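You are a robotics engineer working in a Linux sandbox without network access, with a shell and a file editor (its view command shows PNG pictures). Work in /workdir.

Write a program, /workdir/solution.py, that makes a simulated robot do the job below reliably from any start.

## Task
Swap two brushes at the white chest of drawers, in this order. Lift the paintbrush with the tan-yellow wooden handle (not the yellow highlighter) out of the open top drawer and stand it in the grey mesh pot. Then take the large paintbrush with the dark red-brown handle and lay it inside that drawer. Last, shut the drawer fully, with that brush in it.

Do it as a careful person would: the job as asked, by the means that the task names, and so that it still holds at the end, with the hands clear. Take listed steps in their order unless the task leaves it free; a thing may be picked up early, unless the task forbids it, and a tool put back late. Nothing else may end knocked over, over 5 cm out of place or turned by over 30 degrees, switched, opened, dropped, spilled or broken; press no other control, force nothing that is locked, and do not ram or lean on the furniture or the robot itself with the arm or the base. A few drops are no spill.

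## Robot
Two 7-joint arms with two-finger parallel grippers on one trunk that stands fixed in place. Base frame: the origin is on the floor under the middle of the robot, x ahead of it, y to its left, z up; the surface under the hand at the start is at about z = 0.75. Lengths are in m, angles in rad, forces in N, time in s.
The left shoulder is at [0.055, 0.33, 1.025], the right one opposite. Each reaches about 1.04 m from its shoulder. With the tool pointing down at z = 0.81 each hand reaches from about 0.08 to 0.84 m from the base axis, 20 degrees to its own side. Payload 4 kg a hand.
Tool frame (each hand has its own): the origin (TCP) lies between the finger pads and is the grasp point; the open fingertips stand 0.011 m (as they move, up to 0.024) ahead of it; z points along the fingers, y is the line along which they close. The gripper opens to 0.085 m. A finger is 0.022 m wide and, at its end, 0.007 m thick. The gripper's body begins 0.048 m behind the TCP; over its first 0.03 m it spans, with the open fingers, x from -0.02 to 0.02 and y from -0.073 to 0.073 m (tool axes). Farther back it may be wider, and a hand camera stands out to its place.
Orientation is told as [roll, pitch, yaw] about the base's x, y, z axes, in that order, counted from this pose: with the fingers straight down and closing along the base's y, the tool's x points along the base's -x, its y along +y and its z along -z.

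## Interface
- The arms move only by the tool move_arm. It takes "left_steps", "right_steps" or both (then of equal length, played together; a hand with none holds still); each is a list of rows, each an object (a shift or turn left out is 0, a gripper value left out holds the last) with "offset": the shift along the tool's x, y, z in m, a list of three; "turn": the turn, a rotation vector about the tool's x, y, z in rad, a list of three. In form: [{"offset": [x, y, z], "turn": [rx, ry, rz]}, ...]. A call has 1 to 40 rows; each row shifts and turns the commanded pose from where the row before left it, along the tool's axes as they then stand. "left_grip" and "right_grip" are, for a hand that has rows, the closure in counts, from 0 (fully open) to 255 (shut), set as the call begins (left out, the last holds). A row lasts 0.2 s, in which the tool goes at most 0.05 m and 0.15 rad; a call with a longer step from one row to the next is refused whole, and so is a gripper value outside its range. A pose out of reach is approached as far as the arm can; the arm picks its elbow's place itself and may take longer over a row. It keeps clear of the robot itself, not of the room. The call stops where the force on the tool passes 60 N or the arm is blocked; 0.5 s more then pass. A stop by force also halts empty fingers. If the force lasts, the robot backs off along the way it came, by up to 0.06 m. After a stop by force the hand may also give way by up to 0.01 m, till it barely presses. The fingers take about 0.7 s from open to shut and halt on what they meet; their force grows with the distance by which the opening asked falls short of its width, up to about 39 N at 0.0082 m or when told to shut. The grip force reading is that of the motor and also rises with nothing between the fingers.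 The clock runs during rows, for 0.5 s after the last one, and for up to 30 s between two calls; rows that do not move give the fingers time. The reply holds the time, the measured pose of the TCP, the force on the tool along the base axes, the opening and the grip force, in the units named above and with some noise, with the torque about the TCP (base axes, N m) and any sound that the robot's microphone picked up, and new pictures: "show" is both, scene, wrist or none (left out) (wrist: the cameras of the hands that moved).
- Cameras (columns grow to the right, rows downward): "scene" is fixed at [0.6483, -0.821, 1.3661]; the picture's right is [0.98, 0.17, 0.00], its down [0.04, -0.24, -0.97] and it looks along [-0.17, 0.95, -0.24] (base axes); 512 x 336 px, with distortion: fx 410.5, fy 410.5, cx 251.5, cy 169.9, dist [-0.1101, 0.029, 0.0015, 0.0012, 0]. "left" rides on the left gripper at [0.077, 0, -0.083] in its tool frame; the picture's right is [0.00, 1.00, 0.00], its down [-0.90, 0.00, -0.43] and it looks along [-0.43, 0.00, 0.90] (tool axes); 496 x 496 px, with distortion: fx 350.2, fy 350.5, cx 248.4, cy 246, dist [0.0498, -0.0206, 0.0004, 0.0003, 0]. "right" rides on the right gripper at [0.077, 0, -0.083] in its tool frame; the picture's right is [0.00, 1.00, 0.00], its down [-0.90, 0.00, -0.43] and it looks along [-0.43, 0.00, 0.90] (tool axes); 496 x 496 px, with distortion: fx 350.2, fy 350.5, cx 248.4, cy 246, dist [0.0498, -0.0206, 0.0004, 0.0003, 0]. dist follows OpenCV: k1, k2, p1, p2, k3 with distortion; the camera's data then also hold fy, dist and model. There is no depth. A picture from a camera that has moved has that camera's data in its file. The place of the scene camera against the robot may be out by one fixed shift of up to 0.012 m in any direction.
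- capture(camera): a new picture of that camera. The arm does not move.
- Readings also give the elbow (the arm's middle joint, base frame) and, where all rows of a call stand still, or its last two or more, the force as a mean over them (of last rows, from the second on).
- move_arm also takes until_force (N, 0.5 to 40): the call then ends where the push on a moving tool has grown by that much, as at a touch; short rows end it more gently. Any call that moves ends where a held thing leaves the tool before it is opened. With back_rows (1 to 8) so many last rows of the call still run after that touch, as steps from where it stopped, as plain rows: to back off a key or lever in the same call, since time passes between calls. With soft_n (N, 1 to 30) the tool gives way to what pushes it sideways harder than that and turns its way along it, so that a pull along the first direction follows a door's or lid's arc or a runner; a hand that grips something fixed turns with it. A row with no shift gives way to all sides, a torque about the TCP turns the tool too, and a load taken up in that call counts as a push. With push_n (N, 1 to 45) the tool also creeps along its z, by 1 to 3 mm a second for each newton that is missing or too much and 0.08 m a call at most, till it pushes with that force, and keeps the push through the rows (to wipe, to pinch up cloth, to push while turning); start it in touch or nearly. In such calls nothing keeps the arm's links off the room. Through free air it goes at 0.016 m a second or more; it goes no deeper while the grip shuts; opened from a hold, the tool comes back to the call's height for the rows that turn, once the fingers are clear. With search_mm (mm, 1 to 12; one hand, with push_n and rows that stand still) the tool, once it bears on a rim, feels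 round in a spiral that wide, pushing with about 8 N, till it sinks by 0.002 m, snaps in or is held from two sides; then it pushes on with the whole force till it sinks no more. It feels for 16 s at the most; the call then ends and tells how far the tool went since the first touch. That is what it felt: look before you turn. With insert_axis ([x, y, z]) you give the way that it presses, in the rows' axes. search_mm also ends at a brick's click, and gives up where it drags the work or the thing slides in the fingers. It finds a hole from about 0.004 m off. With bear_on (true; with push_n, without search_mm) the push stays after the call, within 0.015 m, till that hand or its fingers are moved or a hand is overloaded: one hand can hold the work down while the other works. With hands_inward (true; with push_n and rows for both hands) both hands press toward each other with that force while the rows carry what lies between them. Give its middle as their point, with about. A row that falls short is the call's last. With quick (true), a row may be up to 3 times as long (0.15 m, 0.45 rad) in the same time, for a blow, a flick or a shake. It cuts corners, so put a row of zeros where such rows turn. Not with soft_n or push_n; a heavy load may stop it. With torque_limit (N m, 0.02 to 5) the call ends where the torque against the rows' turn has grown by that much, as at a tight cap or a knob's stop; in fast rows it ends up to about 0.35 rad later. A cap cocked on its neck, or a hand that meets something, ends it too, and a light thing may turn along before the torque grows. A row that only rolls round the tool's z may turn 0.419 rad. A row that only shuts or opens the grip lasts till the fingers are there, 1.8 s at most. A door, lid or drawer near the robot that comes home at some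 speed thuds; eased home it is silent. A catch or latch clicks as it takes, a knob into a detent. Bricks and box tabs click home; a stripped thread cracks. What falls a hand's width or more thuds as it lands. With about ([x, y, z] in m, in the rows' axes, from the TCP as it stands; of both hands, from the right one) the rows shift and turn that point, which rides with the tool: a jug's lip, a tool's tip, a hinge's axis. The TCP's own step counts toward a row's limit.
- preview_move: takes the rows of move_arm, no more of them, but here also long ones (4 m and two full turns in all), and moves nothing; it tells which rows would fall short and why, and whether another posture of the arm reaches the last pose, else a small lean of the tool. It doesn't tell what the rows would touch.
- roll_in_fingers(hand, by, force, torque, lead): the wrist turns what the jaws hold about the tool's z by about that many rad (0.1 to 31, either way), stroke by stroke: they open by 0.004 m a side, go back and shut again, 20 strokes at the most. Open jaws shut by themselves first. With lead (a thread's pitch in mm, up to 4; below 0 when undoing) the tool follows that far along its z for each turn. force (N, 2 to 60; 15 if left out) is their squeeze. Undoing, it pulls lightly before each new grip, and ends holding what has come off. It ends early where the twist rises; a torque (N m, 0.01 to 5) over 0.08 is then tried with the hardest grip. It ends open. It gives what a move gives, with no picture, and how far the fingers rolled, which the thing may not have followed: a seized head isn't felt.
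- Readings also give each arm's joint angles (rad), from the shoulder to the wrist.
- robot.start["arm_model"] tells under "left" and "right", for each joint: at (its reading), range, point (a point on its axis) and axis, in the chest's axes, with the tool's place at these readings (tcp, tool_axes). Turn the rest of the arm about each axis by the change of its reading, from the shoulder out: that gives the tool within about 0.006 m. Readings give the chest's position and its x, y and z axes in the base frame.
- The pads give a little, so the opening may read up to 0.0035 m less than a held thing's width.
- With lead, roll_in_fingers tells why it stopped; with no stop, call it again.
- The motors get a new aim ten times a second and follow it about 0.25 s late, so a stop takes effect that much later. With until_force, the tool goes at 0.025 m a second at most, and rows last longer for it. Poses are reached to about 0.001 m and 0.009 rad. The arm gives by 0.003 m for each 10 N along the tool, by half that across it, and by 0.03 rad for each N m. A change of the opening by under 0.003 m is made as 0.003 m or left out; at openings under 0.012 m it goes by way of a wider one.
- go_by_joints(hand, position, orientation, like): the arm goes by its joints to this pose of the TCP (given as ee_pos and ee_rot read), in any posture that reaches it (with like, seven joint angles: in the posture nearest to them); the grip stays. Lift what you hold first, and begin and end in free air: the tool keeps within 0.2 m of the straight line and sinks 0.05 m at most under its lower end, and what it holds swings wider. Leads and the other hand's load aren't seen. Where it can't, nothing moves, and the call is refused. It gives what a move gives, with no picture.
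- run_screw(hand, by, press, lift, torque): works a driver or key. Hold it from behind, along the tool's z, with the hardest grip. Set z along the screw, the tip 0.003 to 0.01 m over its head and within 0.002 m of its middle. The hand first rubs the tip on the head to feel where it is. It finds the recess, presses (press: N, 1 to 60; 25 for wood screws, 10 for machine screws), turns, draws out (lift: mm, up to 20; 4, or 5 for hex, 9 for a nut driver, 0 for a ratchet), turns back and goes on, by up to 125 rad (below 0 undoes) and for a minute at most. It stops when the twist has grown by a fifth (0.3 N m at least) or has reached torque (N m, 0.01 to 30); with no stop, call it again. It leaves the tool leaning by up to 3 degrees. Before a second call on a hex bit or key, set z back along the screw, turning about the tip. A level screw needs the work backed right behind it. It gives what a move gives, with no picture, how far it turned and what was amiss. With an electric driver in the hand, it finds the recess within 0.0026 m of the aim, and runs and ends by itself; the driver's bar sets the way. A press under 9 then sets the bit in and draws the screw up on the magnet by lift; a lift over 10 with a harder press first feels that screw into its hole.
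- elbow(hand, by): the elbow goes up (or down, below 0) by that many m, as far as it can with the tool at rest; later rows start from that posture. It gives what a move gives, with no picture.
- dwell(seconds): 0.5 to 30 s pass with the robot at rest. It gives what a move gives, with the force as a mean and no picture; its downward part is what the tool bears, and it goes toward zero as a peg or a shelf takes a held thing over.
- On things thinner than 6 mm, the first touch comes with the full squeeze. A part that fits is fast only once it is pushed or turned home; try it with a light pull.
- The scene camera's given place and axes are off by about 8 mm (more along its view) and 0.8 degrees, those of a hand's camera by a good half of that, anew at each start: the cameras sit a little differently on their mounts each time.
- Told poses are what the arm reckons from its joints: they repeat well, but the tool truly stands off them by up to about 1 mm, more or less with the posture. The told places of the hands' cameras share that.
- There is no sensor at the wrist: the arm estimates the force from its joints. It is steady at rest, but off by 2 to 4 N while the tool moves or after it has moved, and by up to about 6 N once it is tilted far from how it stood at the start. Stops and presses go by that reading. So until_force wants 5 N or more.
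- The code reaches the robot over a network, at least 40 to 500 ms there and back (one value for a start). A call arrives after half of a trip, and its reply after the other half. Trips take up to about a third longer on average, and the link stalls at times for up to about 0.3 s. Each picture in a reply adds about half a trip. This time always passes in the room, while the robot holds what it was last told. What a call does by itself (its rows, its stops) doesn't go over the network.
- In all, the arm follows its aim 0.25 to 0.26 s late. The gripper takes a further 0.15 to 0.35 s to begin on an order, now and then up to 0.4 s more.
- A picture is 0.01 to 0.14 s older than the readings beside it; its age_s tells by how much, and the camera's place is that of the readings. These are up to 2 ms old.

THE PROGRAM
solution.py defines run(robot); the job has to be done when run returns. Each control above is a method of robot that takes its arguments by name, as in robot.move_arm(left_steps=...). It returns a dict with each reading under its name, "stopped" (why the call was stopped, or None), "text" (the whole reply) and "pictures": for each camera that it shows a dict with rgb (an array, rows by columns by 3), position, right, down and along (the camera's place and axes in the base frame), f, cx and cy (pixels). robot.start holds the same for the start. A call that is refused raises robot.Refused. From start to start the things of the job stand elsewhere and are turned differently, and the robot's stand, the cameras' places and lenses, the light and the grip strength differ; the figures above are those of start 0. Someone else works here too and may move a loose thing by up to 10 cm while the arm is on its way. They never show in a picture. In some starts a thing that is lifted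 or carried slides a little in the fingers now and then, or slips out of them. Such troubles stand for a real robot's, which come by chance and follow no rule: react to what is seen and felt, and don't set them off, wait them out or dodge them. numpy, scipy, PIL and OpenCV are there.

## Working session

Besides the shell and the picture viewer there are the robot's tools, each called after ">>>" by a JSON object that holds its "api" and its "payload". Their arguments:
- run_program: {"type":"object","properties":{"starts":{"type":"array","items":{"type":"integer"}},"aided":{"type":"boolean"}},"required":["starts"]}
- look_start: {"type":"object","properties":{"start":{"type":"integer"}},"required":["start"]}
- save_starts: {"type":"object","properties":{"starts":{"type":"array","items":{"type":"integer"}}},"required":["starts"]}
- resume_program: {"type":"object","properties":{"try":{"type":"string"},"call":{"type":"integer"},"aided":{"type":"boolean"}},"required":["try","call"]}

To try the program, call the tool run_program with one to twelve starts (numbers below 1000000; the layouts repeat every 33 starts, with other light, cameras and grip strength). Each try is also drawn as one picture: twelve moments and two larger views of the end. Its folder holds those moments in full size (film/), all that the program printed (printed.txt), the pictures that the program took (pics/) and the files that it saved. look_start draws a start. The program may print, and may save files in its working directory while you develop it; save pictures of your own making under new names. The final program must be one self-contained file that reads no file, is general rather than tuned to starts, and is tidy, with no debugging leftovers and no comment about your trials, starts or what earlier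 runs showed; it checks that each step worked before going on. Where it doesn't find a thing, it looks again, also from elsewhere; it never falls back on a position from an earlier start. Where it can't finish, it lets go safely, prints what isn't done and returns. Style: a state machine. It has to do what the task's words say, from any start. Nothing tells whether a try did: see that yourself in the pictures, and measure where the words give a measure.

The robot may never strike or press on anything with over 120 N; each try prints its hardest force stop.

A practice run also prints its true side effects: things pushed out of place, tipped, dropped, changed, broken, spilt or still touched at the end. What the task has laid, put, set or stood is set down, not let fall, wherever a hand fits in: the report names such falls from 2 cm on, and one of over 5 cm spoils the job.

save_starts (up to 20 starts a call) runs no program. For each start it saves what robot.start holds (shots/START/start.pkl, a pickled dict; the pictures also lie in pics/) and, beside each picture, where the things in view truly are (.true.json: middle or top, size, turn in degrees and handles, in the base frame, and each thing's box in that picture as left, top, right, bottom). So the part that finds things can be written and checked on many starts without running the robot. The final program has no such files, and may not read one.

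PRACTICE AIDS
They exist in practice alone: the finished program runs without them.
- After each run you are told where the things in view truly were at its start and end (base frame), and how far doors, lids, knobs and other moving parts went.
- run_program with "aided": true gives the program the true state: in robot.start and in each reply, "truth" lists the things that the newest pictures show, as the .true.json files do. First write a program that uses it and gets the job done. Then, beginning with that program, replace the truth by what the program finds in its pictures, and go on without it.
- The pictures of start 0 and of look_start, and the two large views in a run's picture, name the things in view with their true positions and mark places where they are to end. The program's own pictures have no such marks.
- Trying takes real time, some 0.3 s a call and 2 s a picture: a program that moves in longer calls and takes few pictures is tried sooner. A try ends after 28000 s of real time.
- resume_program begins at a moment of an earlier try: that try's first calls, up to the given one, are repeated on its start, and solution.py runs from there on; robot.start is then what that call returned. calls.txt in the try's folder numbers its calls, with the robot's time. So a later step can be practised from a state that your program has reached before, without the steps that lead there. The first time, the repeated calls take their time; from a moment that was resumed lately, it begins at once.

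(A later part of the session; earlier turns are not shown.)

```bash
cd /workdir && cat src/b_vision.py
```

```text
# ---------------------------------------------------------------- pictures

CAMERA_ON_TOOL = Pose(np.array([0.077, 0.0, -0.083]),
                      np.array([[0.0, -0.9025, -0.4307], [1.0, 0.0, 0.0], [0.0, -0.4307, 0.9025]]))


def sample(image, pixels):
    return map_coordinates(image, [pixels[..., 1], pixels[..., 0]], order=1, mode="nearest")


def mount_pose(error):
    """A camera's true pose in its told frame, from three shifts and a roll."""
    return Pose(error[:3], Rotation.from_rotvec([0.0, 0.0, error[3]]).as_matrix())


class View:
    """A picture of a hand's camera, with the error of its mount taken out."""

    def __init__(self, picture, opening, mount_error):
        told = Pose(np.asarray(picture["position"], float),
                    np.column_stack([picture["right"], picture["down"], picture["along"]]))
        self.mount = mount_pose(mount_error)
        self.camera = Pose(told.world(self.mount.position), told.axes @ self.mount.axes)
        self.focal = np.array([picture["f"], picture.get("fy", picture["f"])])
        self.centre = np.array([picture["cx"], picture["cy"]])
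        self.distortion = np.asarray(picture.get("dist", np.zeros(5)), float)
        self.log_rgb = cv2.GaussianBlur(np.log(picture["rgb"].astype(np.float32) + 6), (0, 0), 0.6)
        self.open_area = self.area_beside_fingers(opening)

    def pixels(self, local):
        """Pixel places of points given in the camera's frame."""
        depth = np.maximum(local[..., 2:], 1e-3)
        x, y = np.moveaxis(np.clip(local[..., :2] / depth, -1.2, 1.2), -1, 0)
        k1, k2, p1, p2, k3 = self.distortion
        r2 = x * x + y * y
        radial = 1 + r2 * (k1 + r2 * (k2 + r2 * k3))
        column = x * radial + 2 * p1 * x * y + p2 * (r2 + 2 * x * x)
        row = y * radial + 2 * p2 * x * y + p1 * (r2 + 2 * y * y)
        return np.stack([column, row], -1) * self.focal + self.centre

    def area_beside_fingers(self, opening):
        area = np.ones(self.log_rgb.shape[:2], np.uint8)
        area[-24:] = 0
        inner, tip = opening / 2 - 0.0008, fingertip(opening) + 0.001
        outline = [(0.012, inner, tip), (-0.013, inner, tip), (0.012, inner + 0.015, tip),
                   (0.02, inner + 0.045, tip - 0.04), (0.02, 0.08, -0.07),
                   (-0.013, inner, -0.06), (0.012, inner, -0.06)]
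        for side in (-1, 1):
            corners = self.mount.local(CAMERA_ON_TOOL.local(np.array(outline) * [1, side, 1]))
            cv2.fillConvexPoly(area, cv2.convexHull(self.pixels(corners).astype(np.int32)), 0)
        return cv2.erode(area, np.ones((5, 5), np.uint8), borderValue=0)

    def read(self, points):
        """Log colours at a grid of points, and which of the points are in sight."""
        local = self.camera.local(points)
        pixels = self.pixels(local).astype(np.float32)
        colours = cv2.remap(self.log_rgb, pixels, None, cv2.INTER_LINEAR,
                            borderMode=cv2.BORDER_REPLICATE)
        seen = cv2.remap(self.open_area, pixels, None, cv2.INTER_NEAREST) > 0
        return colours, seen & (local[..., 2] > 0.02)


def measure_mount(pictures, opening):
    """The mount error that lays the pads' known edges on those seen with open fingers."""
    views = [View(picture, opening, np.zeros(4)) for picture in pictures]
    light = np.mean([view.log_rgb.mean(2) for view in views], 0)
    inner, tip = opening / 2, 0.0105
    edges = [((0.010, inner + 0.002, -0.022), (0.010, inner + 0.002, 0.008), (0, 1, 0), 12),
             ((-0.012, inner, -0.022), (-0.012, inner, 0.008), (-1, 0, 0), 12),
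             ((-0.007, inner, tip), (0.007, inner, tip), (0, 0, 1), 10),
             ((0.010, inner + 0.0005, tip), (0.010, inner + 0.003, tip), (0, 0, 1), 5)]
    points, normals = [], []
    for (first, last, lighter, count), side in itertools.product(edges, (-1, 1)):
        line = np.linspace(first, last, count) * [1, side, 1]
        start, end, beside = views[0].pixels(CAMERA_ON_TOOL.local(
            [line[0], line[-1], line[0] + 0.001 * np.array(lighter) * [1, side, 1]]))
        normal = unit((end - start)[::-1] * [-1, 1])
        points.append(CAMERA_ON_TOOL.local(line))
        normals.append(np.tile(normal * np.sign(normal @ (beside - start)), (count, 1)))
    points, normals = np.vstack(points), np.vstack(normals)

    def contrast(image, local, reach, gain):
        pixels = views[0].pixels(local)
        step = sample(image, pixels + reach * normals) - sample(image, pixels - reach * normals)
        return np.tanh(gain * step).mean(-1)

    across, along = np.arange(-0.012, 0.0121, 0.00075), np.arange(-0.018, 0.0181, 0.0015)
    shifts = np.array(list(itertools.product(across, across, along)))
    blurred = cv2.GaussianBlur(light, (0, 0), 1.4)
    shift = shifts[contrast(blurred, points - shifts[:, None], 2.5, 4.0).argmax()]
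    fits = []
    for roll in (-0.015, 0.0, 0.015):
        guess = np.append(shift, roll)
        simplex = np.vstack([guess, guess + np.diag([5e-4, 5e-4, 1e-3, 5e-3])])
        fits.append(minimize(lambda error: -contrast(light, mount_pose(error).local(points), 1.2, 1.5),
                             guess, method="Nelder-Mead",
                             options={"initial_simplex": simplex, "xatol": 2e-5, "fatol": 1e-5}))
    best = min(fits, key=lambda fit: fit.fun)
    return best.x if -best.fun > 0.3 else None


def edge_profile(view, points):
    """For each row of a grid, how clearly a straight edge runs along it (0 to 1)."""
    colours, seen = view.read(points)
    step = np.gradient(cv2.blur(colours.mean(2), (5, 1)), axis=0) * seen
    return np.abs(np.tanh(step / 0.04).sum(1)) / np.maximum(seen.sum(1), 0.4 * seen.shape[1])


def fit_chest(views):
    """The chest whose long edges best match those in the views; None if none does."""
    drop, reach, pitch = 0.4, (-0.2, 0.8), 0.0015

    def profile(view, yaw):
        plane = Pose(view.camera.position - drop * UP, turn(UP, yaw))
        return edge_profile(view, grid(plane, reach, (-0.25, 0.25), pitch)[:, ::2])

    def sharpest(yaws):
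        return max(yaws, key=lambda yaw: sum((profile(view, yaw) ** 3).sum() for view in views))

    yaw = sharpest(sharpest(np.arange(-40, 40.1, 1.0)) + np.arange(-0.8, 0.81, 0.2))
    axes = turn(UP, yaw)
    lowest_eye = min(view.camera.position[2] for view in views)
    us, zs = np.arange(0.1, 1.1, 0.001), np.arange(0.55, lowest_eye - 0.15, 0.001)
    top, front = 0.0, 0.0
    for view in views:
        strength, eye = profile(view, yaw), view.camera.position @ axes

        def evidence(u, w):
            offset = (us[:, None] + u - eye[0]) * drop / (eye[2] - zs - w)
            return np.interp(offset, np.arange(*reach, pitch), strength, 0.0, 0.0)

        top = top + evidence(0, -TOP_THICKNESS) + 0.5 * evidence(0, 0)
        front = front + evidence(FRONT_THICKNESS, FRONT_TOP_W) + evidence(0, FRONT_TOP_W)
        front = front + 0.5 * evidence(0, FRONT_BOTTOM_W) * (us[:, None] > eye[0])
    scores = {}
    for gap in range(120, 400):
        total = top[gap:] + front[:-gap]
        i, k = np.unravel_index(total.argmax(), total.shape)
        scores[gap * 0.001, us[i + gap], zs[k]] = total[i, k]
    gap, u, z = max(scores, key=scores.get)
    if scores[gap, u, z] < 1.1 * len(views):
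        return None
    v = np.mean([view.camera.position @ axes[:, 1] for view in views])
    return centre_chest(Chest(Pose(axes @ [u, v, z], axes), gap + FRONT_SHUT_U), views)


def centre_chest(chest, views):
    """Shift the chest sideways till its knobs and the ends of its long edges fit."""
    span, pitch = (-0.8, 0.8), 0.002
    shifts, vs = np.arange(-0.33, 0.33, pitch), np.arange(*span, pitch)
    score = np.zeros_like(shifts)
    knob_u = chest.outer_u - KNOB_AHEAD
    for view in views:
        colours, seen = view.read(chest.sheet((knob_u - 0.012, knob_u + 0.012), span, KNOB_W, pitch))
        busy = np.tanh(np.abs(np.gradient(colours.mean(2), axis=1)) / 0.1).mean(0) * seen.all(0)
        busy = np.convolve(busy, np.hanning(21) / 10, "same")
        score += np.interp(shifts - KNOB_V, vs, busy) + np.interp(shifts + KNOB_V, vs, busy)
        for u, w, half_width in ((chest.inner_u, FRONT_TOP_W, FRONT_HALF_WIDTH),
                                 (0.0, -TOP_THICKNESS, TOP_HALF_WIDTH)):
            colours, seen = view.read(chest.sheet((u - 0.006, u + 0.007), span, w, pitch))
            edge = np.tanh(np.abs(np.diff(colours.mean(2), axis=0)).max(0) / 0.05)
            length = np.cumsum((edge - 0.6) * seen.all(0)) * pitch
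            score += 3 * (np.interp(shifts + half_width, vs, length)
                          - np.interp(shifts - half_width, vs, length))
    return replace(chest, frame=chest.frame.shifted(shifts[score.argmax()] * chest.frame.axes[:, 1]))


def tint(colours, white):
    """Hue in degrees, saturation and log brightness of log colours, against white."""
    red, green, blue = np.moveaxis(colours - white, -1, 0)
    return (np.degrees(np.arctan2(red - green, green - blue)),
            np.hypot(red - green, green - blue), (red + green + blue) / 3)


def ramp(value, low, high):
    return np.clip((value - low) / (high - low), 0, 1)


def handle_likeness(kind, colours, white):
    """How much each colour is that of the brush's handle (0 to 1)."""
    hue, saturation, brightness = tint(colours, white)
    return (np.interp(hue, kind.hues, (0, 0.6, 1, 1, 0))
            * ramp(saturation, 0.45 * kind.saturation, kind.saturation)
            * ramp(brightness, kind.lightest, kind.lightest - 0.3)).astype(np.float32)


def find_brush(view, kind, sheet, hidden, least_seen):
    """The brush that lies in the plane of a grid of points, or None.

    hidden(points) tells which points of the plane are out of sight; least_seen is
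    the length of handle that has to show.
    """
    colours, seen = view.read(sheet)
    seen &= ~hidden(sheet)
    if seen.sum() < 500:
        return None
    white = np.median(colours[seen], axis=0)
    pitch = np.linalg.norm(sheet[1, 0] - sheet[0, 0])
    normal = unit(np.cross(sheet[1, 0] - sheet[0, 0], sheet[0, 1] - sheet[0, 0]))
    likeness = cv2.GaussianBlur(handle_likeness(kind, colours, white) * seen, (0, 0), 0.001 / pitch)
    broad = cv2.getStructuringElement(cv2.MORPH_ELLIPSE, (2 * int(0.011 / pitch) + 1,) * 2)
    narrow = cv2.morphologyEx(likeness, cv2.MORPH_TOPHAT, broad)
    points, weights = sheet[narrow > 0.25], narrow[narrow > 0.25]
    for _ in range(4):
        if len(points) < 20:
            return None
        middle, direction, members = strongest_line(points, weights, normal, kind.handle)
        brush = match_along(view, kind, middle, direction, normal, white, hidden, least_seen)
        if brush is not None:
            return brush
        points, weights = points[~members], weights[~members]
    return None


def strongest_line(points, weights, normal, length):
    """Middle, direction and members of the heaviest narrow strip among coplanar points."""
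    first = unit(np.cross(normal, np.eye(3)[np.abs(normal).argmin()]))
    best = (-1.0, None)
    for angle in range(0, 180, 2):
        along = turn(normal, angle) @ first
        places = np.column_stack([points @ along / 0.01, points @ np.cross(normal, along) / 0.002])
        cells = (places - places.min(0)).astype(int)
        votes = np.zeros(cells.max(0) + 1, np.float32)
        np.add.at(votes, tuple(cells.T), weights)
        votes = cv2.boxFilter(votes, -1, (5, 2 * int(length / 0.02) + 1), normalize=False,
                              borderType=cv2.BORDER_CONSTANT)
        if votes.max() > best[0]:
            peak = np.unravel_index(votes.argmax(), votes.shape)
            best = (votes.max(), (np.abs(cells - peak) <= [length / 0.02, 2]).all(1))
    members = best[1]
    for _ in range(3):
        middle = np.average(points[members], axis=0, weights=weights[members])
        offsets = points - middle
        spread = (offsets[members] * weights[members, None]).T @ offsets[members]
        direction = np.linalg.eigh(spread)[1][:, -1]
        members = ((np.abs(offsets @ np.cross(normal, direction)) < 0.008)
                   & (np.abs(offsets @ direction) < 0.6 * length))
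    return middle, direction, members | best[1]


def match_along(view, kind, middle, direction, normal, white, hidden, least_seen):
    """Slide the pattern of handle, ferrule and bristles along a line; None if it fits nowhere."""
    places, feet = np.arange(-0.25, 0.25, 0.001), np.arange(-0.2, 0.2, 0.001)
    offsets = [-0.013, -0.008, -0.002, -0.001, 0.0, 0.001, 0.002, 0.008, 0.013]
    strip = middle + places[:, None, None] * direction + np.outer(offsets, np.cross(normal, direction))
    colours, seen = view.read(strip)
    seen = (seen & ~hidden(strip))[:, 2:7].all(1)
    likeness, brightness = handle_likeness(kind, colours, white), colours.mean(2)
    wood = np.sort(likeness[:, 2:7], axis=1)[:, -3:].mean(1)
    dark = ramp(brightness[:, [0, 1, 7, 8]].max(1) - brightness[:, 3:6].mean(1), 0.2, 0.6)
    head = kind.handle + kind.ferrule
    best = (-np.inf, None, None)
    for sign in (-1, 1):
        run = sign * (places - feet[:, None])
        handle = seen & (run > 0) & (run < kind.handle)
        bare = seen & (((run > -0.02) & (run <= 0)) | ((run >= kind.handle) & (run < head)))
        bristles = seen & (run > head + 0.002) & (run < kind.length - 0.007)
        score = handle @ (wood - 0.3) - bare @ (wood - 0.3) + bristles @ (dark - 0.5)
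        k = score.argmax()
        if score[k] > best[0]:
            best = (score[k], Brush(kind, middle + feet[k] * direction, sign * direction),
                    (handle[k], bare[k], bristles[k]))
    _, brush, (handle, bare, bristles) = best
    if handle.sum() * 0.001 < least_seen or bare.sum() < 6:
        return None
    core, beside = wood[handle].mean(), likeness[handle].mean(0)
    slim = beside[[1, 7]].min() < 0.5 * core and beside[[0, 8]].max() < 0.75
    ends = wood[bare].mean() < 0.6 * core and (bristles.sum() < 8 or dark[bristles].mean() > 0.3)
    return brush if core > 0.5 and slim and ends else None


def triangulate(sightings):
    """The brush in space, from two pairs of an eye and the brush as it appears on a plane."""
    kind = sightings[0][1].kind
    normals = [unit(np.cross(brush.foot - eye, brush.direction)) for eye, brush in sightings]
    direction = unit(np.cross(*normals))
    direction *= np.sign(direction @ sightings[0][1].direction)
    middles = []
    for (eye, brush), (other_eye, _), normal in zip(sightings, sightings[::-1], normals[::-1]):
        ray = brush.at(kind.handle / 2) - eye
        middles.append(eye + ray * ((other_eye - eye) @ normal) / (ray @ normal))
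    if np.linalg.norm(middles[0] - middles[1]) > 0.02:
        return None
    return Brush(kind, np.mean(middles, 0) - kind.handle / 2 * direction, direction)


def find_standing_brush(views, kind, pot):
    """The brush that stands on the pot's bottom and leans on its rim, or None."""
    around = np.array([heading(angle) for angle in range(0, 360, 6)])
    feet = pot + POT_BOTTOM * UP + np.vstack([radius * around[::2] for radius in (0.034, 0.022, 0.01)])
    rests = pot + POT_HEIGHT * UP + (POT_RADIUS - BRUSH_RADIUS - 0.002) * around
    feet, rests = np.repeat(feet, len(rests), 0), np.tile(rests, (len(feet), 1))
    directions = (rests - feet) / np.linalg.norm(rests - feet, axis=1, keepdims=True)
    points = feet[:, None] + np.linspace(0.04, kind.handle - 0.004, 24)[:, None] * directions[:, None]
    shares = []
    for view in views:
        colours, seen = view.read(points)
        surroundings = view.read(pot + 0.07 * around[None])[0][0]
        likeness = handle_likeness(replace(kind, saturation=0.2), colours, np.median(surroundings, 0))
        shares.append((likeness * seen).mean(1))
    best = np.sum(shares, 0).argmax()
    return Brush(kind, feet[best], directions[best]) if np.array(shares)[:, best].min() > 0.45 else None


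class Clutter:
    """Where things lie on a level white surface, told by their local contrast."""

    def __init__(self, view, sheet, hidden):
        colours, seen = view.read(sheet)
        self.origin = sheet[0, 0]
        self.steps = np.array([sheet[0, 1] - sheet[0, 0], sheet[1, 0] - sheet[0, 0]])
        self.pitch = np.linalg.norm(self.steps[0])
        levels = np.clip(colours * 45, 0, 255).astype(np.uint8)
        ground = cv2.medianBlur(levels, 2 * int(0.025 / self.pitch) + 1) / 45
        _, saturation, brightness = tint(cv2.GaussianBlur(colours, (0, 0), 1.0), ground)
        self.map = np.maximum(ramp(saturation, 0.07, 0.2), ramp(np.abs(brightness), 0.12, 0.4))
        self.map[~seen | hidden(sheet)] = 0.3

    def at(self, points, blur):
        cells = (points - self.origin) @ self.steps.T / self.pitch ** 2
        return sample(cv2.GaussianBlur(self.map, (0, 0), blur / self.pitch), cells)


def find_pot(view, chest):
    """The middle of the pot's foot on the chest's top, from its dark outline; or None."""
    arc, wall = np.radians(np.linspace(-72, 72, 14)), np.linspace(0.012, POT_HEIGHT - 0.012, 7)
    angles = np.concatenate([arc, np.pi + 1.15 * arc, np.repeat([-1.42, 1.42], 7)])
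    heights = np.concatenate([np.zeros(14), np.full(14, POT_HEIGHT), wall, wall])

    def outline(centres, reach):
        """Contrast along the base's near arc, the rim's far arc and the two walls."""
        to_eye = view.camera.position - centres
        around = np.arctan2(to_eye[:, 1:2], to_eye[:, 0:1]) + angles
        spokes = np.stack([np.cos(around), np.sin(around), np.zeros_like(around)], -1)
        axis = centres[:, None] + np.outer(heights, UP)
        inner, inner_seen = view.read(axis + (POT_RADIUS - reach) * spokes)
        outer, outer_seen = view.read(axis + (POT_RADIUS + reach) * spokes)
        grey = ramp(tint(inner, outer)[1], 0.3, 0.15)
        step = np.tanh((outer - inner).mean(2) / 0.15) * grey * (inner_seen & outer_seen)
        return step.reshape(-1, 3, 14).mean(2)

    centres = chest.sheet((0.02, TOP_DEPTH - 0.02), (-TOP_HALF_WIDTH, TOP_HALF_WIDTH), 0.0, 0.0035)
    centres = centres.reshape(-1, 3)
    rough = centres[outline(centres, 0.004).sum(1).argmax()]
    centres = grid(Pose(rough, np.eye(3)), (-0.008, 0.008), (-0.008, 0.008), 0.0005).reshape(-1, 3)
    parts = outline(centres, 0.0022)
    best = parts.sum(1).argmax()
    return centres[best] if parts[best].min() > 0.25 and parts[best].mean() > 0.5 else None
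```

```bash
cd /workdir && cat src/c_motion.py
```

```text
# ---------------------------------------------------------------- the hands and the room

FULLY_OPEN, PINCH_OPENING, RELEASE_OPENING = 0.085, 0.021, 0.03
TOUCH_FORCE = 7.0
CAMERA_AIM = turn([0, 1, 0], -15.0) @ UP

# Postures that leave the wrist free to turn the way the job needs it.
HOME = {"left": (Pose(np.array([0.33, 0.25, 1.24]), tool_axes()),
                 [-0.2, 0.3, -1.0, 1.2, 0.3, 1.9, 2.6]),
        "right": (Pose(np.array([0.37, -0.335, 1.24]), tool_axes(6.0)),
                  [-0.6, 0.45, -1.3, 1.2, 0.4, 1.9, 2.5])}


class Hand:
    def __init__(self, robot, name):
        self.robot, self.name = robot, name
        self.mount_error = None
        self.update(robot.start)
        model = robot.start["arm_model"][name]
        shoulder, elbow, wrist = np.array(model["point"])[1::2]
        self.shoulder = robot.start["chest position"] + shoulder @ np.array(robot.start["chest axes"])
        self.arm_length = np.linalg.norm(elbow - shoulder) + np.linalg.norm(wrist - elbow)
        self.hand_length = np.linalg.norm(model["tcp"] - wrist)

    def update(self, reply):
        rotation = Rotation.from_euler("xyz", reply[f"{self.name}_ee_rot"]).as_matrix()
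        self.pose = Pose(np.array(reply[f"{self.name}_ee_pos"], float), rotation @ TOOL_DOWN)
        self.opening = reply[f"{self.name}_opening"]
        self.stopped = reply["stopped"]
        self.heard = str(reply.get("heard", ""))

    def rows(self, poses, step, swing):
        rows, last = [], self.pose
        for goal in poses:
            for pose in last.path(goal, step, swing):
                rows.append({"offset": last.local(pose.position).tolist(),
                             "turn": Rotation.from_matrix(last.axes.T @ pose.axes).as_rotvec().tolist()})
                last = pose
        return rows

    def is_near(self, pose):
        """Whether the wrist of this pose lies within the arm's length."""
        wrist = pose.position - self.hand_length * pose.axes[:, 2]
        return np.linalg.norm(wrist - self.shoulder) < self.arm_length - 0.012

    def reaches(self, poses):
        if not all(self.is_near(pose) for pose in poses):
            return False
        try:
            reply = self.robot.preview_move(**{f"{self.name}_steps": self.rows(poses, 0.5, 1.0)})
        except self.robot.Refused:
            return False
        return f"{self.name} hand would fall short" not in reply

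    def send(self, rows, **options):
        for first in range(0, len(rows), 40):
            self.update(self.robot.move_arm(**{f"{self.name}_steps": rows[first:first + 40]}, **options))
            if self.stopped:
                return

    def move(self, poses, step=0.03, swing=0.1):
        """Go through the poses in free air; it is a failure not to arrive."""
        self.send(self.rows(poses, step, swing))
        distance, angle = self.pose.gap(poses[-1])
        if self.stopped or distance > 0.008 or angle > 0.06:
            raise Failure(self.stopped or f"the {self.name} hand fell short by {distance:.3f} m")

    def feel(self, poses, step, force=TOUCH_FORCE):
        """Go slowly through the poses until something is touched; True if it was."""
        self.send(self.rows(poses, step, 0.04), until_force=force)
        return bool(self.stopped)

    def grip(self, opening):
        if opening == 0 or abs(opening - self.opening) > 0.003:
            self.send([{}], **{f"{self.name}_grip": round(255 * (1 - opening / FULLY_OPEN))})

    def go_home(self):
        pose, joints = HOME[self.name]
        orientation = Rotation.from_matrix(pose.axes @ TOOL_DOWN).as_euler("xyz")
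        try:
            self.update(self.robot.go_by_joints(hand=self.name, position=pose.position.tolist(),
                                                orientation=orientation.tolist(), like=joints))
        except self.robot.Refused:
            self.move([pose])

    def picture(self):
        return self.robot.capture(camera=self.name)["pictures"][self.name]

    def look(self):
        return View(self.picture(), self.opening, self.mount_error)


def camera_pose(target, axes, distance):
    """The hand's pose that puts the target into the open part of its camera's picture."""
    return Pose(target - axes @ (distance * CAMERA_AIM + CAMERA_ON_TOOL.position), axes)


def box_points(x_range, y_range, z_range):
    ticks = [np.linspace(low, high, 2 + int((high - low) / 0.016)) for low, high in (x_range, y_range, z_range)]
    return np.array(list(itertools.product(*ticks)))


def hand_body():
    """Points on the gripper, its cameras and the wrist, in the tool's frame."""
    ring = np.array([heading(angle) for angle in range(0, 360, 24)])
    wrist = [(0.04 if z > -0.2 else 0.046) * ring + z * UP for z in np.arange(-0.085, -0.36, -0.018)]
    return np.vstack(wrist + [box_points((-0.02, 0.02), (-0.07, 0.07), (-0.078, -0.055)),
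                              box_points((-0.02, 0.02), (-0.05, 0.05), (-0.05, -0.025)),
                              box_points((0.064, 0.099), (-0.016, 0.016), (-0.113, -0.078)),
                              box_points((0.04, 0.082), (-0.046, 0.046), (-0.172, -0.128)),
                              box_points((-0.055, -0.03), (-0.019, 0.019), (-0.121, -0.078))])


def finger_points(opening):
    finger = box_points((-0.011, 0.011), (opening / 2, opening / 2 + 0.008), (-0.02, fingertip(opening)))
    return np.vstack([finger, finger * [1, -1, 1]])


HAND_BODY = hand_body()


class Room:
    """The solids that the hand and its load have to keep clear of."""

    def __init__(self, chest):
        self.chest = chest
        self.pot = None
        self.standing = None

    def boxes(self):
        outer, inner = self.chest.outer_u, self.chest.inner_u
        back = inner + DRAWER_DEPTH
        return np.array([
            [(0.0, -TOP_HALF_WIDTH, -TOP_THICKNESS), (TOP_DEPTH, TOP_HALF_WIDTH, 0.0)],
            [(outer, -FRONT_HALF_WIDTH, FRONT_BOTTOM_W), (inner, FRONT_HALF_WIDTH, FRONT_TOP_W)],
            [(inner, -FRONT_HALF_WIDTH, FRONT_BOTTOM_W), (back, FRONT_HALF_WIDTH, FLOOR_W)],
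            [(inner, -FRONT_HALF_WIDTH, FLOOR_W), (back, -SIDE_INNER_V, SIDE_TOP_W)],
            [(inner, SIDE_INNER_V, FLOOR_W), (back, FRONT_HALF_WIDTH, SIDE_TOP_W)],
            [(back, -TOP_HALF_WIDTH, -1.0), (TOP_DEPTH, TOP_HALF_WIDTH, 0.0)],
            [(TOP_DEPTH, -1.0, -1.0), (1.0, 1.0, 1.0)]])

    def clearance(self, points):
        local = self.chest.frame.local(points)
        distances = [np.linalg.norm(np.maximum(np.maximum(low - local, local - high), 0), axis=1)
                     for low, high in self.boxes()]
        if self.pot is not None:
            offset = points - self.pot
            distances.append(np.hypot(np.maximum(np.hypot(offset[:, 0], offset[:, 1]) - POT_RADIUS, 0),
                                      np.maximum(offset[:, 2] - POT_HEIGHT, 0)))
        if self.standing is not None:
            brush = self.standing
            nearest = brush.at(np.clip((points - brush.foot) @ brush.direction, 0, brush.kind.length))
            distances.append(np.linalg.norm(points - nearest, axis=1) - 2 * BRUSH_RADIUS)
        return np.min(distances, 0)

    def is_free(self, poses, opening, load=None, margin=0.0):
        """Whether the hand, with a brush given in its own frame, can pass through the poses."""
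        parts = [(HAND_BODY, 0.009), (finger_points(opening), 0.004)]
        if load is not None:
            parts.append((load.points(), BRUSH_RADIUS + 0.005))
        points = np.vstack([part for part, _ in parts])
        needed = np.concatenate([np.full(len(part), room + margin) for part, room in parts])
        path = poses[:1] + [pose for a, b in zip(poses, poses[1:]) for pose in a.path(b, 0.02, 0.12)]
        return all((self.clearance(pose.world(points)) >= needed).all() for pose in path)

    def way_out(self, contact, opening, load=None):
        """Poses that lead from a pose on the top or in the drawer up into free air, or None."""
        chest = self.chest
        rise = chest.at(0, 0, 0.07)[2] - contact.position[2]
        slides = [0.0, -0.02, -0.04, 0.02, -0.07, -0.1]
        if load is not None:
            middle_u = chest.frame.local(load.carried_to(contact).middle)[0]
            slides = list((chest.inner_u / 2 - middle_u) * np.array([1.0, 0.6, 0.0]))
        for slant in (-contact.axes[:, 2] / -contact.axes[2, 2], UP):
            start, raised = contact.shifted(0.012 * slant), contact.shifted(0.045 * slant)
            if not self.is_free([start, raised], opening, load):
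                continue
            if rise < 0.1:
                return [raised]
            for slide in slides:
                slid = raised.shifted(slide * chest.frame.axes[:, 0])
                poses = [raised, slid, slid.shifted((rise - 0.045) * UP)]
                if self.is_free(poses, opening, load):
                    return poses
        return None

    def routes(self, start, goal, opening, load=None):
        """Free ways from one pose to another: straight, over the top, or round a point over the drawer."""
        side = np.clip(self.chest.frame.local((start.position + goal.position) / 2)[1], -0.15, 0.05)
        hub = self.chest.at(-0.17, side, 0.16)
        level = max(start.position[2], goal.position[2])
        ways = [[goal]]
        for height in (level, level + 0.05):
            ways.append([pose.shifted((height - pose.position[2]) * UP) for pose in (start, goal)] + [goal])
        ways.append([Pose(hub, start.axes), Pose(hub, goal.axes), goal])
        rotation = Rotation.from_matrix(start.axes.T @ goal.axes).as_rotvec()
        for twist in (360, -360):
            ways.append([Pose(hub, start.axes @ Rotation.from_rotvec(share * rotation).as_matrix()
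                              @ turn(UP, share * twist)) for share in np.linspace(0, 1, 7)] + [goal])
        for way in ways:
            first = start.path(way[0], 0.02, 0.12)[0]
            if self.is_free([first] + way, opening, load):
                yield way


def grasp_pose(brush, hold, side, lean, roll):
    """The pose that pinches a lying brush, with the fingertips down to what it lies on."""
    closing = side * unit(np.cross(brush.direction, UP))
    along = -side * brush.direction
    axes = np.column_stack([along, -closing, np.cross(along, -closing)])
    axes = turn(brush.direction, roll) @ turn(closing, lean) @ axes
    lowest = (finger_points(PINCH_OPENING) @ axes[2]).min()
    depth = (BRUSH_RADIUS + lowest) / axes[2, 2]
    return Pose(brush.at(hold) - depth * axes[:, 2], axes)


def carrying_pose(load, goal, fingers_toward):
    """The hand's pose that brings its load to the goal, with the closing line level."""
    closing = np.array([0.0, 1.0, 0.0])
    in_hand = np.column_stack([load.direction, closing, np.cross(load.direction, closing)])
    level = unit(np.cross(goal.direction, UP))
    options = [np.column_stack([goal.direction, across, np.cross(goal.direction, across)]) @ in_hand.T
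               for across in (level, -level)]
    axes = max(options, key=lambda option: option[:, 2] @ fingers_toward)
    return Pose(goal.foot - axes @ load.foot, axes)
```

```bash
cd /workdir && cat exp/base.py && cat exp/e3.py && cat tv.py && cat dbg.py && cat vl.py && ls runs
```

```text
import numpy as np, cv2, pickle
from scipy.spatial.transform import Rotation as Rot
DOWN=np.diag([-1.,1.,-1.])
def ori(pitch=0,yaw=0,roll=0):
    return Rot.from_euler('xyz',[roll,pitch,yaw],degrees=True).as_matrix()@DOWN
class B:
    def __init__(s,robot):
        s.r=robot; s.last=robot.start; s.log=[]
    def pose(s,h):
        return np.array(s.last[h+'_ee_pos'],float), Rot.from_euler('xyz',s.last[h+'_ee_rot']).as_matrix()@DOWN
    def rows(s,h,p,R,step=0.04,turn=0.12):
        p0,R0=s.pose(h)
        rv=Rot.from_matrix(R0.T@R).as_rotvec(); p=np.array(p,float)
        n=int(max(1,np.ceil(np.linalg.norm(p-p0)/step),np.ceil(np.linalg.norm(rv)/turn)))
        out=[]
        for i in range(n):
            Ri=R0@Rot.from_rotvec(rv*i/n).as_matrix()
            out.append({'offset':(Ri.T@(p-p0)/n).tolist(),'turn':(rv/n).tolist()})
        return out
    def go(s,h,p,R,step=0.04,turn=0.12,grip=None,tag='',**k):
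        rows=s.rows(h,p,R,step,turn)
        if grip is not None:k[h+'_grip']=grip
        for i in range(0,len(rows),40):
            s.last=s.r.move_arm(**{h+'_steps':rows[i:i+40]},**k)
            if s.last['stopped']:break
        q,Q=s.pose(h)
        if tag or s.last['stopped'] or np.linalg.norm(q-p)>0.005 or Rot.from_matrix(Q.T@R).magnitude()>0.03: print(tag,h,'t',s.last['t'],'at',q,s.last[h+'_ee_rot'],'err %.4f %.3f'%(np.linalg.norm(q-p),Rot.from_matrix(Q.T@R).magnitude()),'F',s.last[h+'_force'],'op',s.last[h+'_opening'],s.last[h+'_finger_force'],'J',s.last[h+'_joint angles'],'stop',str(s.last['stopped'])[:110],s.last.get('heard'))
    def grip(s,h,g):
        s.last=s.r.move_arm(**{h+'_steps':[{}],h+'_grip':g})
        if g==255: print('grip',g,s.last[h+'_opening'],s.last[h+'_finger_force'],s.last['stopped'])
    def cap(s,c,tag=''):
        r=s.r.capture(camera=c); s.log.append((tag,c,r)); return r
    def truth(s,r=None):
        t=(r or s.r.start)['truth']
        return {x['name']:x for x in t}
    def save(s):
        pickle.dump(s.log,open('log.pkl','wb'))
def run(robot):
    b=B(robot)
    try: job(b,robot)
    finally: b.save()
def job(b,robot):
    T=b.truth(); held=[None]
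    def see(c,tag):
        r=b.cap(c,tag); r['pose']={h:b.pose(h) for h in ('left','right')}; r['opening']=b.last['left_opening']
        for k,v in b.truth(r).items():
            if k==held[0]:
                p,R=b.pose('left'); print('   inhand',tag,np.round(R.T@(v['centre']-p),3),'tilt',v['tilt'],'hand',round(np.degrees(np.arcsin(abs(R[2,0])))),'op',b.last['left_opening'])
            elif k in T and 'centre' in v and np.linalg.norm(np.subtract(v['centre'],T[k]['centre']))>0.004 and ('brush' in k) and tag[0]!='c': print('   MOVED',tag,k,T[k]['centre'],v['centre'],v['yaw'],v['tilt'])
            T[k]=v
    b.log.append(('start','left',robot.start))
    yc=T['top supply chest drawer']['centre'][1]; fx=T['top supply chest drawer']['handles'][0][0]+0.017; ex=fx+0.29
    p0=b.pose('left')[0]
    b.last=robot.go_by_joints(hand='right',position=[0.37,-0.335,1.24],orientation=[0,-0.1,0],like=[-0.6,0.45,-1.3,1.2,0.4,1.9,2.5]); print(b.last['right_joint angles'],b.last['stopped'],b.last['t'])
    b.last=robot.go_by_joints(hand='left',position=[0.33,0.25,1.24],orientation=[0,0,0],like=[-0.2,0.3,-1.0,1.2,0.3,1.9,2.6]); print(b.last['left_joint angles'],b.last['stopped'],b.last['t'])
    see('left','v0')
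    b.go('left',[0.45,0.25,1.21],ori(-3)); see('left','v1')
    b.go('left',[fx+0.22,yc-0.13,1.19],ori(-12,0)); see('left','v2')
    def axis(n):
        a=np.radians(T[n]['yaw']); return np.array([np.cos(a),np.sin(a),0])
    n='mop paintbrush'
    def gp():
        g=np.array(T[n]['centre'])+0.033*axis(n)
        return g-axis(n)*max(0,g[0]-(ex-0.068))
    b.go('left',gp()+[-0.02,0,0.25],ori(0,T[n]['yaw']),grip=192); see('left','m25')
    b.go('left',gp()+[0,0,0.10],ori(0,T[n]['yaw'])); see('left','m10')
    for i in range(3):
        g=gp(); R=ori(0,T[n]['yaw'])
        b.go('left',g+[0,0,0.045],R); see('left','m04')
        if np.linalg.norm(g-gp())<0.003:break
    b.go('left',g+[0,0,0.028],R,step=0.005,until_force=6)
    b.go('left',g+[0,0,0.010],R,step=0.0015,until_force=6,tag='touch')
    p=b.pose('left')[0]; b.go('left',p+[0,0,0.003],R); see('left','mt'); b.grip('left',255); held[0]=n; see('left','mg')
    gd=0.0985+(g-T[n]['centre'])@axis(n)
    p=b.pose('left')[0]; b.go('left',p+[0,0,0.04],R,step=0.015); see('left','ml')
    b.go('left',[p[0]-0.04,p[1],p[2]+0.06],R,step=0.03)
    b.go('left',[p[0]-0.04,p[1],1.05],R,step=0.03); see('left','ml2')
    pot=np.array(T['brush pot']['centre']); 
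    b.go('left',pot+[-0.15,0.05,0.2],ori(-45),step=0.03,tag='p1'); see('left','p1')
    pot=np.array(T['brush pot']['centre']); 
    a=np.radians(55)
    b.go('right',pot+[-0.27*np.cos(a),-0.27*np.sin(a),0.25],ori(-55,55),tag='obs'); see('right','o0')
    th=np.radians(15); d=np.array([np.sin(th),0,np.cos(th)]); R=ori(-75)
    for i in range(3):
        pot=np.array(T['brush pot']['centre']); foot=pot+[-0.02,0,-0.044]
        b.go('left',foot+d*(gd+0.125),R,step=0.03); see('right','o1')
        if np.linalg.norm(pot-T['brush pot']['centre'])<0.003:break
    b.go('left',foot+d*(gd+0.012),R,step=0.005,until_force=6); see('right','o2')
    b.go('left',foot+d*(gd-0.008),R,step=0.0015,until_force=6,tag='touch'); see('right','o3')
    p=b.pose('left')[0]+0.002*d; b.go('left',p,R)
    b.grip('left',160); held[0]=None
    b.go('left',p-0.09*R[:,2],R,step=0.015); see('right','o4')
    b.go('left',pot+[-0.2,-0.03,0.2],ori(-30,0),grip=0); see('left','p2')
    b.go('right',[0.37,-0.335,1.24],ori(-6))
    n='large round paintbrush'
    def lo(roll,lean=15):
        y=T[n]['yaw']%180
        return Rot.from_rotvec(axis(n)*np.radians(roll)*np.sign(-axis(n)[1])).as_matrix()@ori(lean,y)
    g=np.array(T[n]['centre'])
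    b.go('left',g+[-0.08,0.03,0.14],lo(20,10),grip=170,tag='l14'); see('left','l14')
    for i in range(3):
        g=np.array(T[n]['centre']); R=lo(5)
        b.go('left',g-0.05*R[:,2],R); see('left','l05')
        if np.linalg.norm(g-T[n]['centre'])<0.003:break
    b.go('left',g-0.033*R[:,2],R,step=0.005,until_force=6)
    b.go('left',g-0.012*R[:,2],R,step=0.0015,until_force=6,tag='touch')
    p=b.pose('left')[0]; b.go('left',p+[0,0,0.003],R); b.grip('left',255); held[0]=n; see('left','lg')
    p=b.pose('left')[0]; hz=p[2]-0.95; b.go('left',p+[-0.01,0,0.04],R,step=0.015); see('left','ll')
    R=ori(15,0); q=np.array([fx+0.17,yc-0.2,0.769+hz])
    b.go('left',[q[0],q[1],1.05],lo(0),step=0.03)
    b.go('left',[q[0],q[1],1.05],R,step=0.03,tag='show'); see('left','d1')
    b.go('right',np.array([q[0],q[1],1.05])+[-0.05,-0.24,0.15],ori(-55,70),tag='obs2'); see('right','d1')
    b.go('right',[0.37,-0.335,1.24],ori(-6))
    b.go('left',q+[0,0,0.06],R,step=0.03); see('left','d2')
    b.go('left',q+[0,0,0.01],R,step=0.005,until_force=6)
    b.go('left',q+[0,0,-0.008],R,step=0.0015,until_force=6,tag='touch')
    p=b.pose('left')[0]; b.go('left',p+[0,0,0.002],R); b.grip('left',170); held[0]=None
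    b.go('left',q+[0,0,0.26],R,step=0.03); b.go('left',q+[-0.03,0.03,0.3],ori(),grip=0); see('left','d3')
    y=yc-0.12
    b.go('left',[fx-0.045,y,1.0],ori(-5,0),grip=255)
    b.go('left',[fx-0.045,y,0.89],ori(-5,0),step=0.02,until_force=10)
    b.go('left',[fx-0.005,y,0.89],ori(-5,0),step=0.004,tag='push')
    b.go('left',[fx+0.12,y,0.885],ori(-35,0),step=0.01,turn=0.05,tag='push')
    b.go('left',[fx+0.25,y,0.87],ori(-55,0),step=0.01,turn=0.05,tag='push')
    b.go('left',[fx+0.30,y,0.87],ori(-55,0),step=0.002,until_force=15,tag='home')
    b.go('left',[fx+0.2,y,0.9],ori(-55,0),grip=0)
    b.go('left',[fx+0.13,yc-0.05,1.1],ori(-10,0)); see('left','c1')
import pickle,json,sys,time
exec(open('src/a_head.py').read()); exec(open('src/b_vision.py').read())
np.set_printoptions(precision=1,suppress=True,linewidth=170)
def tr(r): return {t['name']:t for t in r['truth']}
if __name__=='__main__':
  for run in sys.argv[1:]:
    log=pickle.load(open(f'runs/{run}/log.pkl','rb')); t0=time.time()
    M={h:measure_mount([log[0][2]['pictures'][h]]+[r['pictures'][h] for t,c,r in log if c==h and t in('v1','v2','o0','o1')][:2],0.0852) for h in ('left','right')}
    print(run,M['left']*1000,M['right']*1000,time.time()-t0); t0=time.time()
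    V=[(t,c,r,View(r['pictures'][c],r.get('opening',0.085) if c=='left' else 0.085,M[c])) for t,c,r in log]
    ch=fit_chest([v for t,c,r,v in V if t in('start','v0','v1','v2')]); print('chest',ch.frame.position*1000,round(ch.yaw,2),round(ch.opening,4),time.time()-t0)
    for t,c,r,v in V:
        T=tr(r); out=[]; t0=time.time()
        for kind,n in ((TAN,'mop paintbrush'),(RED,'large round paintbrush')):
            for nm,sh in (('D',ch.drawer_sheet(BRUSH_RADIUS)),('T',ch.top_sheet(BRUSH_RADIUS))):
                b=find_brush(v,kind,sh,lambda p:ch.hides(v.camera.position,p),0.05)
                if b is not None: out.append(f"{n[:3]}{nm} {(b.middle-T[n]['centre'])*1000 if n in T else b.middle*1000} {bearing(b.direction):.1f}")
        p=find_pot(v,ch)
        if p is not None: out.append(f"pot {(p+[0,0,.049]-T['brush pot']['centre'])*1000 if 'brush pot' in T else p*1000}")
        print('  ',t,c,' | '.join(out),'%.1fs'%(time.time()-t0))
from tv import *
def views(run):
    log=pickle.load(open(f'runs/{run}/log.pkl','rb'))
    M={h:measure_mount([log[0][2]['pictures'][h]]+[r['pictures'][h] for t,c,r in log if c==h and t in('v1','v2','o0','o1')][:2],0.0852) for h in ('left','right')}
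    return [(t,c,r,View(r['pictures'][c],r.get('opening',0.085) if c=='left' else 0.085,M[c])) for t,c,r in log]
def img(v):
    im=np.exp(v.log_rgb)[:,:,::-1]; im=im/np.percentile(im,98)*255; im[v.open_area==0]*=[1,0.6,1]; return np.clip(im,0,255).astype(np.uint8).copy()
def pj(v,P): return v.pixels(v.camera.local(P))
import sys,pickle,cv2,numpy as np
log=pickle.load(open(sys.argv[1]+'/log.pkl','rb')); cols=int(sys.argv[2]); sel=sys.argv[3:]
ims=[]
for tag,c,r in log:
    if sel and tag not in sel and tag+':'+c not in sel: continue
    im=r['pictures'][c]['rgb'][:,:,::-1].copy()
    o=np.zeros((496,512,3),np.uint8); o[:im.shape[0],:im.shape[1]]=im
    cv2.putText(o,tag,(5,20),0,0.7,(0,0,255),2); ims.append(o)
while len(ims)%cols: ims.append(ims[0]*0)
cv2.imwrite('v/a.png',np.vstack([np.hstack(ims[i:i+cols]) for i in range(0,len(ims),cols)]))
002_start0
003_start1
004_start0
004_start1
```

View /workdir/start0/pics/000_scene.png

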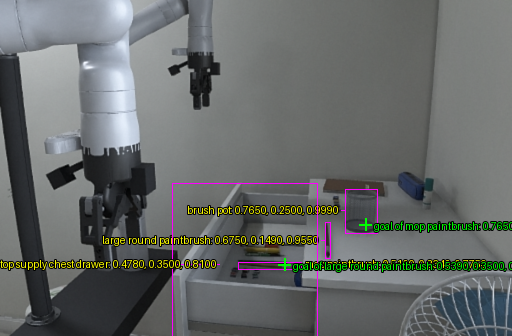

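View /workdir/start0/pics/000_left.png

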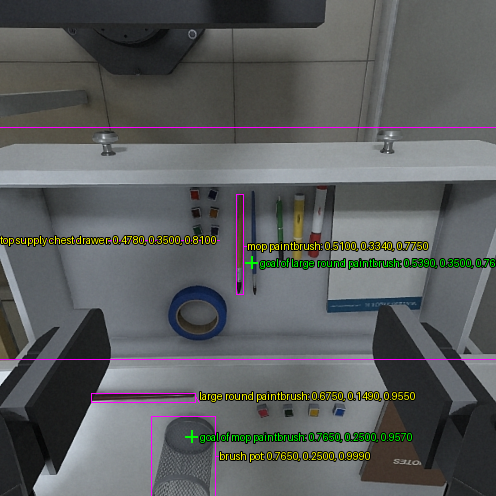

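```bash
cd /workdir && time python tv.py 004_start0 004_start1 2>&1 | cut -c1-220; cat tv2.py
```

```text
004_start0 [ 2.9  3.6  5.6 17. ] [-1.7  3.9 -5.   2.4] 0.8029797077178955
chest [618.2 343.1 951. ] -0.2 0.299 3.9535434246063232
   start left mopD [-4.3 -5.2  0.2] -2.5 | larD [-339.3  107.7 -179.8] 179.1 | larT [-4.2 -2.7  1.2] -89.8 0.5s
   v0 left mopD [-4.  -3.8  0.2] -2.2 | larD [-338.5  108.5 -179.8] 179.7 | larT [-3.8 -2.9  1.2] -89.7 0.3s
   v1 left mopD [-4.3 -2.4  0.2] -2.2 | larT [-3.4 -1.1  1.2] -90.0 | pot [-3.6 -2.9  1. ] 0.4s
   v2 left mopD [-5.9 -0.7  0.2] -2.2 | larT [-3.1 -0.9  1.2] -90.2 | pot [-2.6 -1.9  1. ] 0.4s
   m25 left mopD [-4.1 -1.1  0.2] -2.4 | larD [-257.8  326.2 -179.8] -179.4 0.3s
   m10 left mopD [-3.8  0.3  0.2] -2.5 0.3s
   m04 left mopD [-1.7  0.4  0.2] -2.4 0.3s
   mt left mopD [-0.7  0.4  0.2] -2.5 0.3s
   mg left mopD [ 6.6 -0.1  0.2] -2.7 0.3s
   ml left mopD [-25.4   1.1 -38.8] 177.5 0.3s
   ml2 left  0.4s
   p1 left pot [-4.1 -0.9  1. ] 0.3s
   o0 right larT [3.3 4.3 1.2] -88.8 | pot [1.9 1.6 1. ] 0.3s
   o1 right larT [3.2 4.2 1.2] -88.9 | pot [1.9 1.6 1. ] 0.5s
   o2 right mopT [138.7 174.6 -99.8] 46.7 | larT [3.3 3.3 1.2] -88.8 | pot [1.4 1.6 1. ] 0.3s
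   o3 right larT [3.3 3.7 1.2] -88.7 | pot [1.4 1.1 1. ] 0.3s
   o4 right mopT [106.5 135.3 -80.8] -140.9 | larT [3.  3.1 1.2] -88.9 | pot [1.4 0.6 1. ] 0.3s
   p2 left mopT [161.2  11.6 -80.8] -176.3 | larT [-3.4  0.6  1.2] -90.3 | pot [-2.6  0.1  1. ] 0.3s
   l14 left larT [-1.7 -0.3  1.2] -89.3 0.3s
   l05 left larT [-1.6 -0.3  1.2] -90.3 0.3s
   lg left  0.4s
   ll left larT [-0.5  0.5  1.2] -90.9 0.3s
   d1 left  0.3s
   d1 right larT [3.7 6.2 1.2] -89.1 | pot [2.9 2.6 1. ] 0.4s
   d2 left  0.3s
   d3 left mopD [-321.7  190.7 -261.8] -177.6 | larT [-2.  -2.   1.2] -89.2 0.4s
   c1 left larT [-3.6  1.6  1.2] -89.2 0.3s
004_start1 [-0.7 -2.3  4.6  5. ] [ 3.5  1.4 -6.7 11. ] 0.6382777690887451
chest [620.  195.3 951. ] -0.0 0.298 3.771393299102783
   start left mopD [-0.  -2.8  0.2] -2.4 | larT [1.6 0.2 1.2] -89.0 0.5s
   v0 left mopD [ 0.2 -2.6  0.2] -2.2 | larD [-336.4  110.3 -179.8] 179.0 | larT [ 1.7 -0.6  1.2] -89.0 0.4s
   v1 left mopD [-0.9 -1.9  0.2] -2.4 0.4s
   v2 left mopD [-2.1 -1.8  0.2] -1.9 | larT [ 0.7 -0.9  1.2] -89.7 | pot [ 1.  -1.2  1. ] 0.4s
   m25 left mopD [-1.1 -1.5  0.2] -2.2 | larD [-337.   110.2 -179.8] 179.9 0.3s
   m10 left mopD [-2.1 -1.   0.2] -2.2 0.4s
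   m04 left mopD [-5.7  0.1  0.2] -2.5 0.3s
   m04 left mopD [-0.5 -0.2  0.2] -2.6 0.3s
   mt left mopD [ 0.9 -0.2  0.2] -2.7 0.3s
   mg left mopD [ 6.6 -0.3  0.2] -2.5 0.3s
   ml left mopD [-22.2   0.2 -38.8] 177.6 0.3s
   ml2 left  0.4s
   p1 left pot [ 0.  -2.2  1. ] 0.4s
   o0 right larT [3.6 5.9 1.2] -89.9 | pot [5.  1.8 1. ] 0.4s
   o1 right mopT [ 237.4  285.2 -209.8] 48.3 | larT [3.4 5.3 1.2] -90.0 | pot [4.5 2.3 1. ] 0.4s
   o2 right mopT [ 189.4  229.3 -188.8] 47.4 | larT [3.5 6.2 1.2] -89.9 | pot [4.  1.8 1. ] 0.4s
   o3 right mopT [ 188.1  229.1 -188.8] 47.4 | larT [3.4 6.1 1.2] -90.0 | pot [5.  1.8 1. ] 0.4s
   o4 right mopT [4.7 1.5 1.2] 0.2 | larT [3.4 5.6 1.2] -90.0 | pot [4.  2.3 1. ] 0.4s
   p2 left larT [ 0.3 -1.4  1.2] -89.7 | pot [ 0.  -1.2  1. ] 0.4s
   l14 left mopT [-2.7  1.3  1.2] 0.9 | larT [-0.4 -0.2  1.2] -89.2 0.3s
   l05 left larT [-0.1 -0.1  1.2] -89.8 0.3s
   lg left  0.3s
   ll left larT [ 0.2 -0.1  1.2] -90.8 0.3s
   d1 left  0.3s
   d1 right larD [-354.3  125.6 -179.8] 177.6 | larT [5.7 5.7 1.2] -90.4 | pot [6.5 0.3 1. ] 0.5s
   d2 left  0.3s
   d3 left mopD [-521.6  200.2 -179.8] -177.8 | larT [ 1.1 -0.6  1.2] -89.4 0.4s
   c1 left larT [1.5 1.5 1.2] -88.6 0.3s
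from tv import *
MM=pickle.load(open('mounts.pkl','rb'))
for i in range(20):
    s=pickle.load(open(f'shots/{i}/start.pkl','rb')); m=measure_mount([s['pictures']['left']],0.0852); v=View(s['pictures']['left'],0.0852,m)
    T={t['name']:t for t in json.load(open(f'shots/{i}/pics/000_left.true.json'))['things']}
    h=np.mean(T['top supply chest drawer']['handles'],0); o=np.array([h[0]+0.312,h[1],0.95])
    ch=Chest(Pose(o+[0,s['left_ee_pos'][1]-o[1],0],np.eye(3)),0.3); c2=centre_chest(ch,[v]); ch=Chest(Pose(o,np.eye(3)),0.3)
    b=find_brush(v,TAN,ch.drawer_sheet(BRUSH_RADIUS),lambda p:ch.hides(v.camera.position,p),0.05)
    f=[find_brush(v,k,sh,lambda p:ch.hides(v.camera.position,p),0.05) is not None for k,sh in ((RED,ch.drawer_sheet(.005)),(TAN,ch.top_sheet(.005)))]
    print(i,'v err %.0f'%((c2.frame.position-o)[1]*1000),None if b is None else ((b.middle-T['mop paintbrush']['centre'])*1000,round(bearing(b.direction),1)),f)
real	0m28.785s
user	0m27.834s
sys	0m2.554s
```

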